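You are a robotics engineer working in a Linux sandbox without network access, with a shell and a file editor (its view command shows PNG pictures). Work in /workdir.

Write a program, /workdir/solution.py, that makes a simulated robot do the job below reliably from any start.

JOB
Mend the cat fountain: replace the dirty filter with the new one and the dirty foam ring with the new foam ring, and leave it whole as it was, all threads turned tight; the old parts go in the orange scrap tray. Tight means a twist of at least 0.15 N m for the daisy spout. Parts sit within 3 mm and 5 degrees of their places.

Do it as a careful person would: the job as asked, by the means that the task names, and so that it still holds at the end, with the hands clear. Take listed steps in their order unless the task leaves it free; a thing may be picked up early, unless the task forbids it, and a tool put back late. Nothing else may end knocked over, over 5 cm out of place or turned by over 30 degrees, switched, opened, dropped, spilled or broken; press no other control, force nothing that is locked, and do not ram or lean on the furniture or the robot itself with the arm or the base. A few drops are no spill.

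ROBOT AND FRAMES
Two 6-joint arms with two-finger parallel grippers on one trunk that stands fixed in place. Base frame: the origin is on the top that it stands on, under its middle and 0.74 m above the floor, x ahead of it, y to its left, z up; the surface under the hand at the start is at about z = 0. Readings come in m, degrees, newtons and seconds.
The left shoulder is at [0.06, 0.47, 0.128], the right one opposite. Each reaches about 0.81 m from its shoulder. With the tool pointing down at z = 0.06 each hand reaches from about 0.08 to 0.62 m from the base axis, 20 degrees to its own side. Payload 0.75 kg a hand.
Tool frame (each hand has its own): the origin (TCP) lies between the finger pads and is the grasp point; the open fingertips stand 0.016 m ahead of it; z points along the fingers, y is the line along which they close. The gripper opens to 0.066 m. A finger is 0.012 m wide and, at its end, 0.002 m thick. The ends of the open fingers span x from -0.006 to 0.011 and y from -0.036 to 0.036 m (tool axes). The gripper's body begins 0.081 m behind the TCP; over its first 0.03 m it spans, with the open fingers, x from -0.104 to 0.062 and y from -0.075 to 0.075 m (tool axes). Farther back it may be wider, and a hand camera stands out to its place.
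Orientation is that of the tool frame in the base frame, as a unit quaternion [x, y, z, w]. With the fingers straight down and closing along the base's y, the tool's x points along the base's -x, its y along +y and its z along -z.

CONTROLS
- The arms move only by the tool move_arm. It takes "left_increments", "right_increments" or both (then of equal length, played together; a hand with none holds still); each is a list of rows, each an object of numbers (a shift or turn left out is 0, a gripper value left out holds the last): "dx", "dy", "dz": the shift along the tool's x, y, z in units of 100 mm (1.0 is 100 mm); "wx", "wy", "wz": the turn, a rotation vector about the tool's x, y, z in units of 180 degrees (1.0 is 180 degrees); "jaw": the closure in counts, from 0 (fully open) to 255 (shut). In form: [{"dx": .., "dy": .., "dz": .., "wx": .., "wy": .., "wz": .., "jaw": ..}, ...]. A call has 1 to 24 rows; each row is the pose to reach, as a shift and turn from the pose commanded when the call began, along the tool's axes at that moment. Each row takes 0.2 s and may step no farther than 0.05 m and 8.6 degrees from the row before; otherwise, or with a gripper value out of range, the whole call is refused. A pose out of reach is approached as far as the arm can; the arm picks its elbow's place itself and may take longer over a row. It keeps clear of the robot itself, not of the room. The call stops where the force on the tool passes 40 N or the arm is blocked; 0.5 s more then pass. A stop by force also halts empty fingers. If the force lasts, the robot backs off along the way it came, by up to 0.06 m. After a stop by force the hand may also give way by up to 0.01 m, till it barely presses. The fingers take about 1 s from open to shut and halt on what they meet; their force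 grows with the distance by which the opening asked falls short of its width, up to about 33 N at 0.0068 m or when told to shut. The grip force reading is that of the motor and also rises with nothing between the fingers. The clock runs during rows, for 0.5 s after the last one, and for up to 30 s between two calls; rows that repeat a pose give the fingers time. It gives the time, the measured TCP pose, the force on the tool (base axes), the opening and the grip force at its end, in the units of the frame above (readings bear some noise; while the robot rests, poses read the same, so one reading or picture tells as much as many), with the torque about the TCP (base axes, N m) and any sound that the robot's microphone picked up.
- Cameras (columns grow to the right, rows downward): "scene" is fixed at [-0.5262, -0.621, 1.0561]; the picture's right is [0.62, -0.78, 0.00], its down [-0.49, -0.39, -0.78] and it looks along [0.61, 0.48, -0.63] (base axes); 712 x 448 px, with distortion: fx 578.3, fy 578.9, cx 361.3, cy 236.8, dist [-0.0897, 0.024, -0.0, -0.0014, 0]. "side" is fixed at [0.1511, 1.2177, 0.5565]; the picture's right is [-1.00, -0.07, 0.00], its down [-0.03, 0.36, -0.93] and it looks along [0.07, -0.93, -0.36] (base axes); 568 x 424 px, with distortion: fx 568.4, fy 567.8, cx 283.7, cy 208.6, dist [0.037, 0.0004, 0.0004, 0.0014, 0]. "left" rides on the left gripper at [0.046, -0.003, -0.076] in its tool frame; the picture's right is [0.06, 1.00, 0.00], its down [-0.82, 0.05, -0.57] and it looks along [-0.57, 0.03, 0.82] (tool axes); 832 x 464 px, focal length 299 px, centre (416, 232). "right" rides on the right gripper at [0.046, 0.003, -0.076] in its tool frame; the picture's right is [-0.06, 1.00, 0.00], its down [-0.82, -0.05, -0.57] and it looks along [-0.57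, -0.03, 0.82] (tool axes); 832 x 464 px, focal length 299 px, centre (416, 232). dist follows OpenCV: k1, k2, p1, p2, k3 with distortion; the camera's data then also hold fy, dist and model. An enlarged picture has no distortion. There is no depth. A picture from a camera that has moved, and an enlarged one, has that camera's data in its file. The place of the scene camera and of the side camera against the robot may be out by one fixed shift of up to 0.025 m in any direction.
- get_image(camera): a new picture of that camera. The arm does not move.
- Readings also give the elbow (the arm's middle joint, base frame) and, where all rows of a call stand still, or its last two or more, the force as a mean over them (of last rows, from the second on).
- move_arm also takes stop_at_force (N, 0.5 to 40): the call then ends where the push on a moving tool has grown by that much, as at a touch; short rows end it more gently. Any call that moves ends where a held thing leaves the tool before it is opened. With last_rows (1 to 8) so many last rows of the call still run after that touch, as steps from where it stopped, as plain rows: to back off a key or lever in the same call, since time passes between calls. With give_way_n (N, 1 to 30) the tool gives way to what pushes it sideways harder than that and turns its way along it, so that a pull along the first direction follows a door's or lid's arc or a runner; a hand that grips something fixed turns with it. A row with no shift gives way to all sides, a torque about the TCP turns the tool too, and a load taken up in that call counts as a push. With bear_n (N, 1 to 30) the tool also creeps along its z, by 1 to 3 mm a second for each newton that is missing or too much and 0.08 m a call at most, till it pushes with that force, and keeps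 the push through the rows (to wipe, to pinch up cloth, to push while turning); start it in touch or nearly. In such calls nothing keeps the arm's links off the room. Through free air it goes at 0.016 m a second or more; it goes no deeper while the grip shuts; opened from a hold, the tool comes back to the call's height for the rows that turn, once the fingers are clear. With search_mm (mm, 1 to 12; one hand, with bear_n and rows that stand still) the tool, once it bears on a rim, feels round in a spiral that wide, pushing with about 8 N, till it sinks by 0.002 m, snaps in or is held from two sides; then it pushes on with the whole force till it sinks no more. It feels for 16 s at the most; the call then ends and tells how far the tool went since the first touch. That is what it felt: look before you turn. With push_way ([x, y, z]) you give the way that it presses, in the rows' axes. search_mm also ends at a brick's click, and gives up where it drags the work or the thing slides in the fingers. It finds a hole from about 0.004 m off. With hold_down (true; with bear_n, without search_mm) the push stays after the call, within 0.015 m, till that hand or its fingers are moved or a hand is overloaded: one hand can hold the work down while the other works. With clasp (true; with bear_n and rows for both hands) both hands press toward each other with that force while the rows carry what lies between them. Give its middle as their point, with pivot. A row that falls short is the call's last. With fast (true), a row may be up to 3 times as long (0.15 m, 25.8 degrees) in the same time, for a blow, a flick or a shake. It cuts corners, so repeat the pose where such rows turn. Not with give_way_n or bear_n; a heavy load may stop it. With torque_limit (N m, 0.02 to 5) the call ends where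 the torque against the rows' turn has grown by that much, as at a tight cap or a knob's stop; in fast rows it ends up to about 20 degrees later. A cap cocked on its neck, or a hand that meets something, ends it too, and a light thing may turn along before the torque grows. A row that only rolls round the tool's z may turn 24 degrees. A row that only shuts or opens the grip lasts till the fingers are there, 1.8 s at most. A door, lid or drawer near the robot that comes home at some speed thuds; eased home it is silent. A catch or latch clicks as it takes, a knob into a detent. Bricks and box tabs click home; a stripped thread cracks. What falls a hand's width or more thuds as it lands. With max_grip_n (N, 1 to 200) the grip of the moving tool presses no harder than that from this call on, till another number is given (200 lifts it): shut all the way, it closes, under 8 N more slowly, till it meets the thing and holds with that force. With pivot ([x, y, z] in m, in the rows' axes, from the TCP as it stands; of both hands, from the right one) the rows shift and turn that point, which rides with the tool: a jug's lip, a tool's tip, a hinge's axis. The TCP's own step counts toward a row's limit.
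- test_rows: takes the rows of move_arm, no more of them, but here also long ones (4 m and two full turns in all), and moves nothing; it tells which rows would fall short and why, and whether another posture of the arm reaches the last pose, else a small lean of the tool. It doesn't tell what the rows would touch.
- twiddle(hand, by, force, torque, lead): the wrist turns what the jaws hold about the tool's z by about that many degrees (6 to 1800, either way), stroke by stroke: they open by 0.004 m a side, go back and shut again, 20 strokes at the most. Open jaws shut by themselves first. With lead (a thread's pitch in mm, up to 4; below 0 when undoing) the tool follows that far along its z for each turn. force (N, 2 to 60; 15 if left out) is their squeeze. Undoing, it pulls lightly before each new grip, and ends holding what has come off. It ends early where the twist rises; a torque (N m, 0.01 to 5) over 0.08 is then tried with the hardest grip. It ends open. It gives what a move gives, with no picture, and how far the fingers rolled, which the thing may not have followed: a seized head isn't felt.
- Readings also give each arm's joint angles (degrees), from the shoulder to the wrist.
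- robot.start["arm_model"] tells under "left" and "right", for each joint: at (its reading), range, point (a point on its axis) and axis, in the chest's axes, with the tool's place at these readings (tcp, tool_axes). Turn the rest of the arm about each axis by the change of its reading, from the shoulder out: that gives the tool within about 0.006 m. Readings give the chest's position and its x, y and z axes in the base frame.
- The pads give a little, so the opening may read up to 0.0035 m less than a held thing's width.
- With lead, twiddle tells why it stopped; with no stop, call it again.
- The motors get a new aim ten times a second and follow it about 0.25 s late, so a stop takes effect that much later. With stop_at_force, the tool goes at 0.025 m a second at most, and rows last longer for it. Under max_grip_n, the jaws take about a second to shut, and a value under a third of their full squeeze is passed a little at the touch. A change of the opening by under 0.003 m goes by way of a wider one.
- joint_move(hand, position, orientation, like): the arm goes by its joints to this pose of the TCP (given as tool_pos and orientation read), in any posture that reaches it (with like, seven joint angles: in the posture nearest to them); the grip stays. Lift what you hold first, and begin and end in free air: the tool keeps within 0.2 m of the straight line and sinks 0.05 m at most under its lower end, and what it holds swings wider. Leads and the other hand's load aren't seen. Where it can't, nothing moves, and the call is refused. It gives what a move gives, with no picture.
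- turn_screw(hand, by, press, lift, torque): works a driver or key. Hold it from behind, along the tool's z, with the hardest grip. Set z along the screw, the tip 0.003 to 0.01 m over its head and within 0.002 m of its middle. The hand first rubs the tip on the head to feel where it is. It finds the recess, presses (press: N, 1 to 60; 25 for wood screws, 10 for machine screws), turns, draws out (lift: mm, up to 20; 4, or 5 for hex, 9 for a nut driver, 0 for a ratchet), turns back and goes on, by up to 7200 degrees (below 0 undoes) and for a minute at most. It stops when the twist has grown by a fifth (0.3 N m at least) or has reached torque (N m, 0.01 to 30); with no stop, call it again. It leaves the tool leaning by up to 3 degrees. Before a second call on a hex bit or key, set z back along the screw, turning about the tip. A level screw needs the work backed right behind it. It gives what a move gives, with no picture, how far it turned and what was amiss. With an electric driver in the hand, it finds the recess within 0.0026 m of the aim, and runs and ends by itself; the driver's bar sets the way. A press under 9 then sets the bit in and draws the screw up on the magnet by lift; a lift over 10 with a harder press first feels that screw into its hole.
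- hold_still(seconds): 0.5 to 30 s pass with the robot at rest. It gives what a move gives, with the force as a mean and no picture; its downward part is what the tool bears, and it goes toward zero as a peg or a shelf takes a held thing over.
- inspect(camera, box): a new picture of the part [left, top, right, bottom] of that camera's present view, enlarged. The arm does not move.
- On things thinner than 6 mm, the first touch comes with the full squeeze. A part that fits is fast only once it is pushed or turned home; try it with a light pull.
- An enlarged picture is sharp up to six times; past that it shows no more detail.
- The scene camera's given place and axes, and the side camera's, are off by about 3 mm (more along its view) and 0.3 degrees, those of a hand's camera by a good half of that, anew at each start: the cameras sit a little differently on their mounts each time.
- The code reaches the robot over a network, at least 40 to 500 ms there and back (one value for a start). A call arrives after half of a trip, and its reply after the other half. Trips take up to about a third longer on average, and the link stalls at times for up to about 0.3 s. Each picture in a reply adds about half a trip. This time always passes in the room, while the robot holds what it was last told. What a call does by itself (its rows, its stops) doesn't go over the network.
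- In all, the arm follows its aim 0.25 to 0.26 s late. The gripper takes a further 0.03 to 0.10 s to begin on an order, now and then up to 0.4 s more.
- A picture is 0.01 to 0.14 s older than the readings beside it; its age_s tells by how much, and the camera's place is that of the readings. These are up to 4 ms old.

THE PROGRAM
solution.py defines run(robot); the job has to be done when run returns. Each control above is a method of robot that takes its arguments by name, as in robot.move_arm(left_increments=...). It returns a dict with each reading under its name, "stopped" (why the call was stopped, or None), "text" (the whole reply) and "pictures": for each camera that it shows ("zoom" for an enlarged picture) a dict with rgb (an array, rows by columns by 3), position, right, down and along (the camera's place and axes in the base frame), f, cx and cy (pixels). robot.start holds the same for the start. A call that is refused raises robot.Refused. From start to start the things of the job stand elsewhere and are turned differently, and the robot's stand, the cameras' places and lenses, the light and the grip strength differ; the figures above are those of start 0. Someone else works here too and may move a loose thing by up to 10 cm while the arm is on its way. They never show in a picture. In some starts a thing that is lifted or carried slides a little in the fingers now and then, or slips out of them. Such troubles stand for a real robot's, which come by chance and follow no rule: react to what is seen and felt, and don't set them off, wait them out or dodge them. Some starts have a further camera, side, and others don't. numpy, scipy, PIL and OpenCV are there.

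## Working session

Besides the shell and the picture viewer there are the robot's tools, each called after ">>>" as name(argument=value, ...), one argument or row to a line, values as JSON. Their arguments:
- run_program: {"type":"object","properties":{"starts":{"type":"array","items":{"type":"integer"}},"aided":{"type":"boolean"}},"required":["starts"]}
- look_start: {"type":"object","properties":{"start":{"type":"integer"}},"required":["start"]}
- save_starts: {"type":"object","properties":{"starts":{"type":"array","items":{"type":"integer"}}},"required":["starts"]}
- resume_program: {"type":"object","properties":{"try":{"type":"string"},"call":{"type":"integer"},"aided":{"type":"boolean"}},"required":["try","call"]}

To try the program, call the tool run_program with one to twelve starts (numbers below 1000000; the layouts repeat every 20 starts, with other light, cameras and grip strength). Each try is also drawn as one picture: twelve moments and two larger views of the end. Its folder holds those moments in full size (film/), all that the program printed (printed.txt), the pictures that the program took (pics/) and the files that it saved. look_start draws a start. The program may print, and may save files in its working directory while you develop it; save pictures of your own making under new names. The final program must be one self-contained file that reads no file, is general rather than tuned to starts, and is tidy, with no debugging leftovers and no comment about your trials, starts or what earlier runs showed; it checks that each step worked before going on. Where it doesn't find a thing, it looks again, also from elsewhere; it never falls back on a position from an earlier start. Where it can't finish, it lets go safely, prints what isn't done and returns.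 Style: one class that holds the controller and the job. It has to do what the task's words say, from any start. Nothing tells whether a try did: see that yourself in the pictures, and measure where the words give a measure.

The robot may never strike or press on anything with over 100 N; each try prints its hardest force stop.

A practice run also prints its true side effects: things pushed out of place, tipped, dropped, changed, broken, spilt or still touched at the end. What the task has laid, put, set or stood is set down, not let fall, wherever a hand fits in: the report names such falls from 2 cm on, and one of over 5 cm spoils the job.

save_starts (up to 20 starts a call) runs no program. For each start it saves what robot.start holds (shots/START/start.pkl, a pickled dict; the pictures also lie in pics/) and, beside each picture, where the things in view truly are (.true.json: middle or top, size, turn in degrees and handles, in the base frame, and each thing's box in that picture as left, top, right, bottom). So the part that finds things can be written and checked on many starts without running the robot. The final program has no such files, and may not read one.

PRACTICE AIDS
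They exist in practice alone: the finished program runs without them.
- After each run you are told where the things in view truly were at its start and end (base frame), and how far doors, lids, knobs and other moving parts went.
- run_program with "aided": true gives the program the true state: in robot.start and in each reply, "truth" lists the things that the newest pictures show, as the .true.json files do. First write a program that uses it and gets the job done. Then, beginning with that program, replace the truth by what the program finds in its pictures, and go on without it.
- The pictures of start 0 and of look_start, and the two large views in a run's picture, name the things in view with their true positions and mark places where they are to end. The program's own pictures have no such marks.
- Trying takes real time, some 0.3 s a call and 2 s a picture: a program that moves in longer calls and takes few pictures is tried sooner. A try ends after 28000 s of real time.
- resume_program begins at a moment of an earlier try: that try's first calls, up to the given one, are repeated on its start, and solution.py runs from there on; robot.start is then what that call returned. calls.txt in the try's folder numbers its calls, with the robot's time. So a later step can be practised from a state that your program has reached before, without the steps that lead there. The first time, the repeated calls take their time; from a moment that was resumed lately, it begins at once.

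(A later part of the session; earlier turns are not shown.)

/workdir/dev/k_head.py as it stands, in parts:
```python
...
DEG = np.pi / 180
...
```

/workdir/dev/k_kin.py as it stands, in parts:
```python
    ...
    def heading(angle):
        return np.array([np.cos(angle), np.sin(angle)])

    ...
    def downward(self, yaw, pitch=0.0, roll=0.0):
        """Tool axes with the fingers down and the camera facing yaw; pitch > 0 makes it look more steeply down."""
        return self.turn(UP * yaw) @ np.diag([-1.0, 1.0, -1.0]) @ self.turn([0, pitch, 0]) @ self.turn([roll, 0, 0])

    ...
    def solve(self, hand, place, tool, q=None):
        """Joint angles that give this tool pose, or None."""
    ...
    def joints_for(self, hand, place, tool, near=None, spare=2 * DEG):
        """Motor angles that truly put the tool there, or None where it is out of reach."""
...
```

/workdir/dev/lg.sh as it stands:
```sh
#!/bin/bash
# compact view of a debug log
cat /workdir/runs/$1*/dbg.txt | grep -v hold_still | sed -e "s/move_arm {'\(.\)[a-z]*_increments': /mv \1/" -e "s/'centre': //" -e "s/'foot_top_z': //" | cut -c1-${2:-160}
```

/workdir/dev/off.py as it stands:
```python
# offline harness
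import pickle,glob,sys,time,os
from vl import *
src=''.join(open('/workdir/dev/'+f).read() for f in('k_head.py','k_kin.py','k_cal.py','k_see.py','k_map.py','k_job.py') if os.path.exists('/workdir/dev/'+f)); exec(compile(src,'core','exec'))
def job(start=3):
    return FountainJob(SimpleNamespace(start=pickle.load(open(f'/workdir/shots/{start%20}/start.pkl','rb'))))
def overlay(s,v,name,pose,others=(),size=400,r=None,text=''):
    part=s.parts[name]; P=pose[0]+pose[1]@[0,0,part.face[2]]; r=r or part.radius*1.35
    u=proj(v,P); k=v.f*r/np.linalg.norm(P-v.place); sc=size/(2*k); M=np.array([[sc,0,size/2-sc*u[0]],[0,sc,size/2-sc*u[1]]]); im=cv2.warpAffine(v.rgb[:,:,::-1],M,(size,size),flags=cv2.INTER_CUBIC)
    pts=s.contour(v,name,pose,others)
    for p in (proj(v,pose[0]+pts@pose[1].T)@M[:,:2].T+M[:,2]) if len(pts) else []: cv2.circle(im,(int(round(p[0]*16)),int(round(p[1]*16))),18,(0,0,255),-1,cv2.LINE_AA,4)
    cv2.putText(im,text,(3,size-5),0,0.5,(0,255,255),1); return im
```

```bash
cd /workdir/dev; cat > c9.py <<'E'
from off import *
s=job(); a=s.arms['left']; print(a.limits/DEG, a.shoulder)
for lean in(0,-10,-20,-30):
    out=[]
    for z in(0.02,0.12,0.14,0.16,0.175,0.19,0.3):
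        lo,hi=0.3,0.8
        for _ in range(10):
            m=(lo+hi)/2
            if s.joints_for('left',np.r_[a.shoulder+m*s.heading(-1),z],s.downward(-1,lean*DEG),spare=0) is None: hi=m
            else: lo=m
        out.append(round(lo,3))
    print(lean,out)
for z in(0.02,0.12,0.18,0.3):
    print(z,[(r,s.joints_for('left',np.r_[a.shoulder+r*s.heading(-1),z],s.downward(-1)) is not None) for r in(0.1,0.14,0.18,0.22)])
for r in(0.5,0.53,0.543,0.55): print(r,[np.round(q/DEG) if q is not None else None for q in (s.solve('left',np.r_[a.shoulder+r*s.heading(-1),z],s.downward(-1)) for z in(0.136,0.18))])
t=time.time(); [s.joints_for('left',np.r_[0.3,0.2,0.1],s.downward(-1)) for _ in range(20)]; print((time.time()-t)/20)
E
python3 c9.py; grep -h "twiddle\|torque_limit" ../runs/01[34]*/dbg.txt | cut -c1-260 | head -12; ./lg.sh 014 200 | tail -32
```

```text
[[-175.  175.]
 [-104.   70.]
 [   2.  178.]
 [-175.  175.]
 [-105.  126.]
 [-175.  175.]] [0.0603 0.4701]
0 [0.599, 0.574, 0.568, 0.56, 0.553, 0.546, 0.478]
-10 [0.633, 0.61, 0.603, 0.595, 0.589, 0.582, 0.515]
-20 [0.669, 0.647, 0.64, 0.633, 0.627, 0.62, 0.556]
-30 [0.701, 0.683, 0.676, 0.67, 0.664, 0.658, 0.598]
0.02 [(0.1, True), (0.14, True), (0.18, True), (0.22, True)]
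0.12 [(0.1, True), (0.14, True), (0.18, True), (0.22, True)]
0.18 [(0.1, True), (0.14, True), (0.18, True), (0.22, True)]
0.3 [(0.1, True), (0.14, True), (0.18, True), (0.22, True)]
0.5 [array([57., 30., 65., -0., 86., -0.]), array([57., 30., 56., -0., 94., -0.])]
0.53 [array([57., 38., 51., -0., 91., -0.]), array([ 57.,  39.,  40.,  -0., 101.,  -0.])]
0.543 [array([57., 42., 44., -0., 94., -0.]), array([ 57.,  45.,  29.,  -0., 106.,  -0.])]
0.55 [array([57., 44., 39., -0., 97., -0.]), array([ 57.,  51.,  18.,  -0., 111.,  -0.])]
0.0023788809776306152
#120 t=213 move_arm {'left_increments': 5, 'torque_limit': 0.2} p [237.2  98.8 142. ] tilt [0.1 0.4] yaw 26 F [0.1, -0.4, 3.9] Mz 0.03 gap 51.7 13.0 
#122 t=215 move_arm {'left_increments': 5, 'torque_limit': 0.2} p [237.1  98.7 141.5] tilt [-0.   0.2] yaw -34 F [1.5, -3.5, 7.3] Mz 0.0 gap 51.7 13.3 
#124 t=217 move_arm {'left_increments': 5, 'torque_limit': 0.2} p [236.7  98.2 140.9] tilt [-0.   0.3] yaw -94 F [-1.1, 3.1, 2.3] Mz 0.05 gap 51.6 13.2 
#126 t=219 move_arm {'left_increments': 5, 'torque_limit': 0.2} p [236.1  98.3 140.1] tilt [-0.2  0.5] yaw -154 F [0.6, -1.5, 6.1] Mz 0.04 gap 51.6 12.4 
#128 t=221 move_arm {'left_increments': 5, 'torque_limit': 0.2} p [236.2  99.2 139.5] tilt [-0.2  0.7] yaw -214 F [-0.3, 1.5, 4.4] Mz 0.04 gap 51.6 12.4 
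#138 t=233 move_arm {'left_increments': 5, 'torque_limit': 0.2} p [236.5  99.1 142.3] tilt [ 0.1 -0.1] yaw 26 F [-0.1, -0.3, 1.3] Mz 0.03 gap 53.5 15.5 
#140 t=235 move_arm {'left_increments': 5, 'torque_limit': 0.2} p [236.6  99.1 141.8] tilt [ 0.  -0.1] yaw -34 F [0.0, -2.9, 3.4] Mz 0.04 gap 53.4 15.4 
#142 t=237 move_arm {'left_increments': 5, 'torque_limit': 0.2} p [236.6  98.9 141.4] tilt [ 0.  -0.1] yaw -94 F [-0.8, 1.0, 0.7] Mz 0.04 gap 53.4 15.5 
#144 t=239 move_arm {'left_increments': 5, 'torque_limit': 0.2} p [236.5  99.  140.9] tilt [-0.1  0. ] yaw -154 F [0.3, 0.0, -0.2] Mz 0.06 gap 53.5 15.4 
#146 t=241 move_arm {'left_increments': 5, 'torque_limit': 0.2} p [236.3  99.  140.3] tilt [0.1 0. ] yaw -214 F [-0.1, -1.2, 1.4] Mz 0.05 gap 53.4 15.5 
#156 t=253 move_arm {'left_increments': 5, 'torque_limit': 0.2} p [237.1  99.7 137.2] tilt [0.1 0.3] yaw 26 F [1.6, 0.3, -0.1] Mz 0.03 gap 51.9 12.3 
#158 t=255 move_arm {'left_increments': 5, 'torque_limit': 0.2} p [236.3  99.5 136.6] tilt [-0.   0.2] yaw -34 F [-1.3, 0.9, 0.5] Mz 0.04 gap 51.9 13.1 
#268 look left
@ 1 wrist 62.75 Mz [0.16, 0.21, 0.06] F [0.6, -2.2, -0.1] spout -54.0 fount -108.0 [0.239, 0.094, 0.047]
#269 t=344 mv l3} p [238.6  99.6 133. ] tilt [-0.3  0.5] yaw -131 F [0.0, -1.4, 0.1] Mz 0.07 gap 51.5 13.0 
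#270 look left
@ 1 wrist 63.53 Mz [0.23, 0.24, 0.07] F [0.0, -1.4, 0.1] spout -55.0 fount -108.0 [0.239, 0.094, 0.047]
#271 t=345 mv l3} p [238.7  99.6 133. ] tilt [-0.1  0.4] yaw -132 F [0.6, -1.8, -0.3] Mz 0.06 gap 51.5 13.4 
#272 look left
@ 1 wrist 64.75 Mz [0.22, 0.22, 0.06] F [0.6, -1.8, -0.3] spout -56.0 fount -108.0 [0.239, 0.094, 0.047]
#273 t=347 mv l3} p [238.7  99.6 133. ] tilt [-0.3  0.4] yaw -133 F [0.9, -1.4, 1.0] Mz 0.04 gap 51.5 13.0 
#274 look left
@ 1 wrist 65.50 Mz [0.19, 0.23, 0.04] F [0.9, -1.4, 1.0] spout -57.0 fount -108.0 [0.239, 0.094, 0.047]
#275 t=348 mv l3} p [238.7  99.6 133. ] tilt [-0.2  0.5] yaw -134 F [0.1, -2.3, 1.2] Mz 0.12 gap 51.5 12.5 
#276 look left
@ 1 wrist 66.40 Mz [0.2, 0.22, 0.12] F [0.1, -2.3, 1.2] spout -58.0 fount -108.0 [0.239, 0.094, 0.047]
#277 t=350 mv l3} p [238.7  99.6 133. ] tilt [-0.2  0.5] yaw -135 F [0.5, -0.8, 0.2] Mz 0.14 gap 51.5 12.9 
#278 look left
@ 1 wrist 67.43 Mz [0.17, 0.2, 0.14] F [0.5, -0.8, 0.2] spout -59.0 fount -108.0 [0.239, 0.094, 0.047]
#279 t=351 mv l3} p [238.7  99.6 133.1] tilt [-0.1  0.5] yaw -136 F [1.5, -1.6, 0.4] Mz 0.13 gap 51.5 12.4 
#280 look left
@ 1 wrist 68.23 Mz [0.2, 0.18, 0.13] F [1.5, -1.6, 0.4] spout -60.0 fount -108.0 [0.239, 0.094, 0.047]
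#281 t=353 mv l3} p [238.7  99.5 133.1] tilt [-0.1  0.5] yaw -136 F [-0.3, -2.4, -0.2] Mz 0.17 gap 51.5 12.4 
#282 look left
@ 1 wrist 68.99 Mz [0.19, 0.17, 0.17] F [-0.3, -2.4, -0.2] spout -61.0 fount -108.0 [0.239, 0.094, 0.047]
#283 t=354 mv l3} p [238.7  99.5 133. ] tilt [-0.1  0.4] yaw -137 F [0.4, -1.0, 0.1] Mz 0.23 gap 51.5 12.9 
#284 look left
@ 1 wrist 69.62 Mz [0.21, 0.18, 0.23] F [0.4, -1.0, 0.1] spout -61.0 fount -108.0 [0.239, 0.094, 0.047]
#285 t=356 mv l3} p [238.8  99.5 132.9] tilt [-0.1  0.4] yaw -138 F [0.7, -0.8, 0.9] Mz 0.31 gap 51.5 12.8 
#286 look left
@ 1 wrist 70.52 Mz [0.15, 0.12, 0.31] F [0.7, -0.8, 0.9] spout -62.0 fount -108.0 [0.239, 0.094, 0.047]
#287 t=357 mv l3} p [238.8  99.5 132.9] tilt [-0.1  0.5] yaw -138 F [-0.7, -1.7, 0.8] Mz 0.32 gap 51.5 13.0 
#288 look left
@ 1 wrist 71.14 Mz [0.2, 0.09, 0.32] F [-0.7, -1.7, 0.8] spout -63.0 fount -108.0 [0.239, 0.094, 0.047]
```

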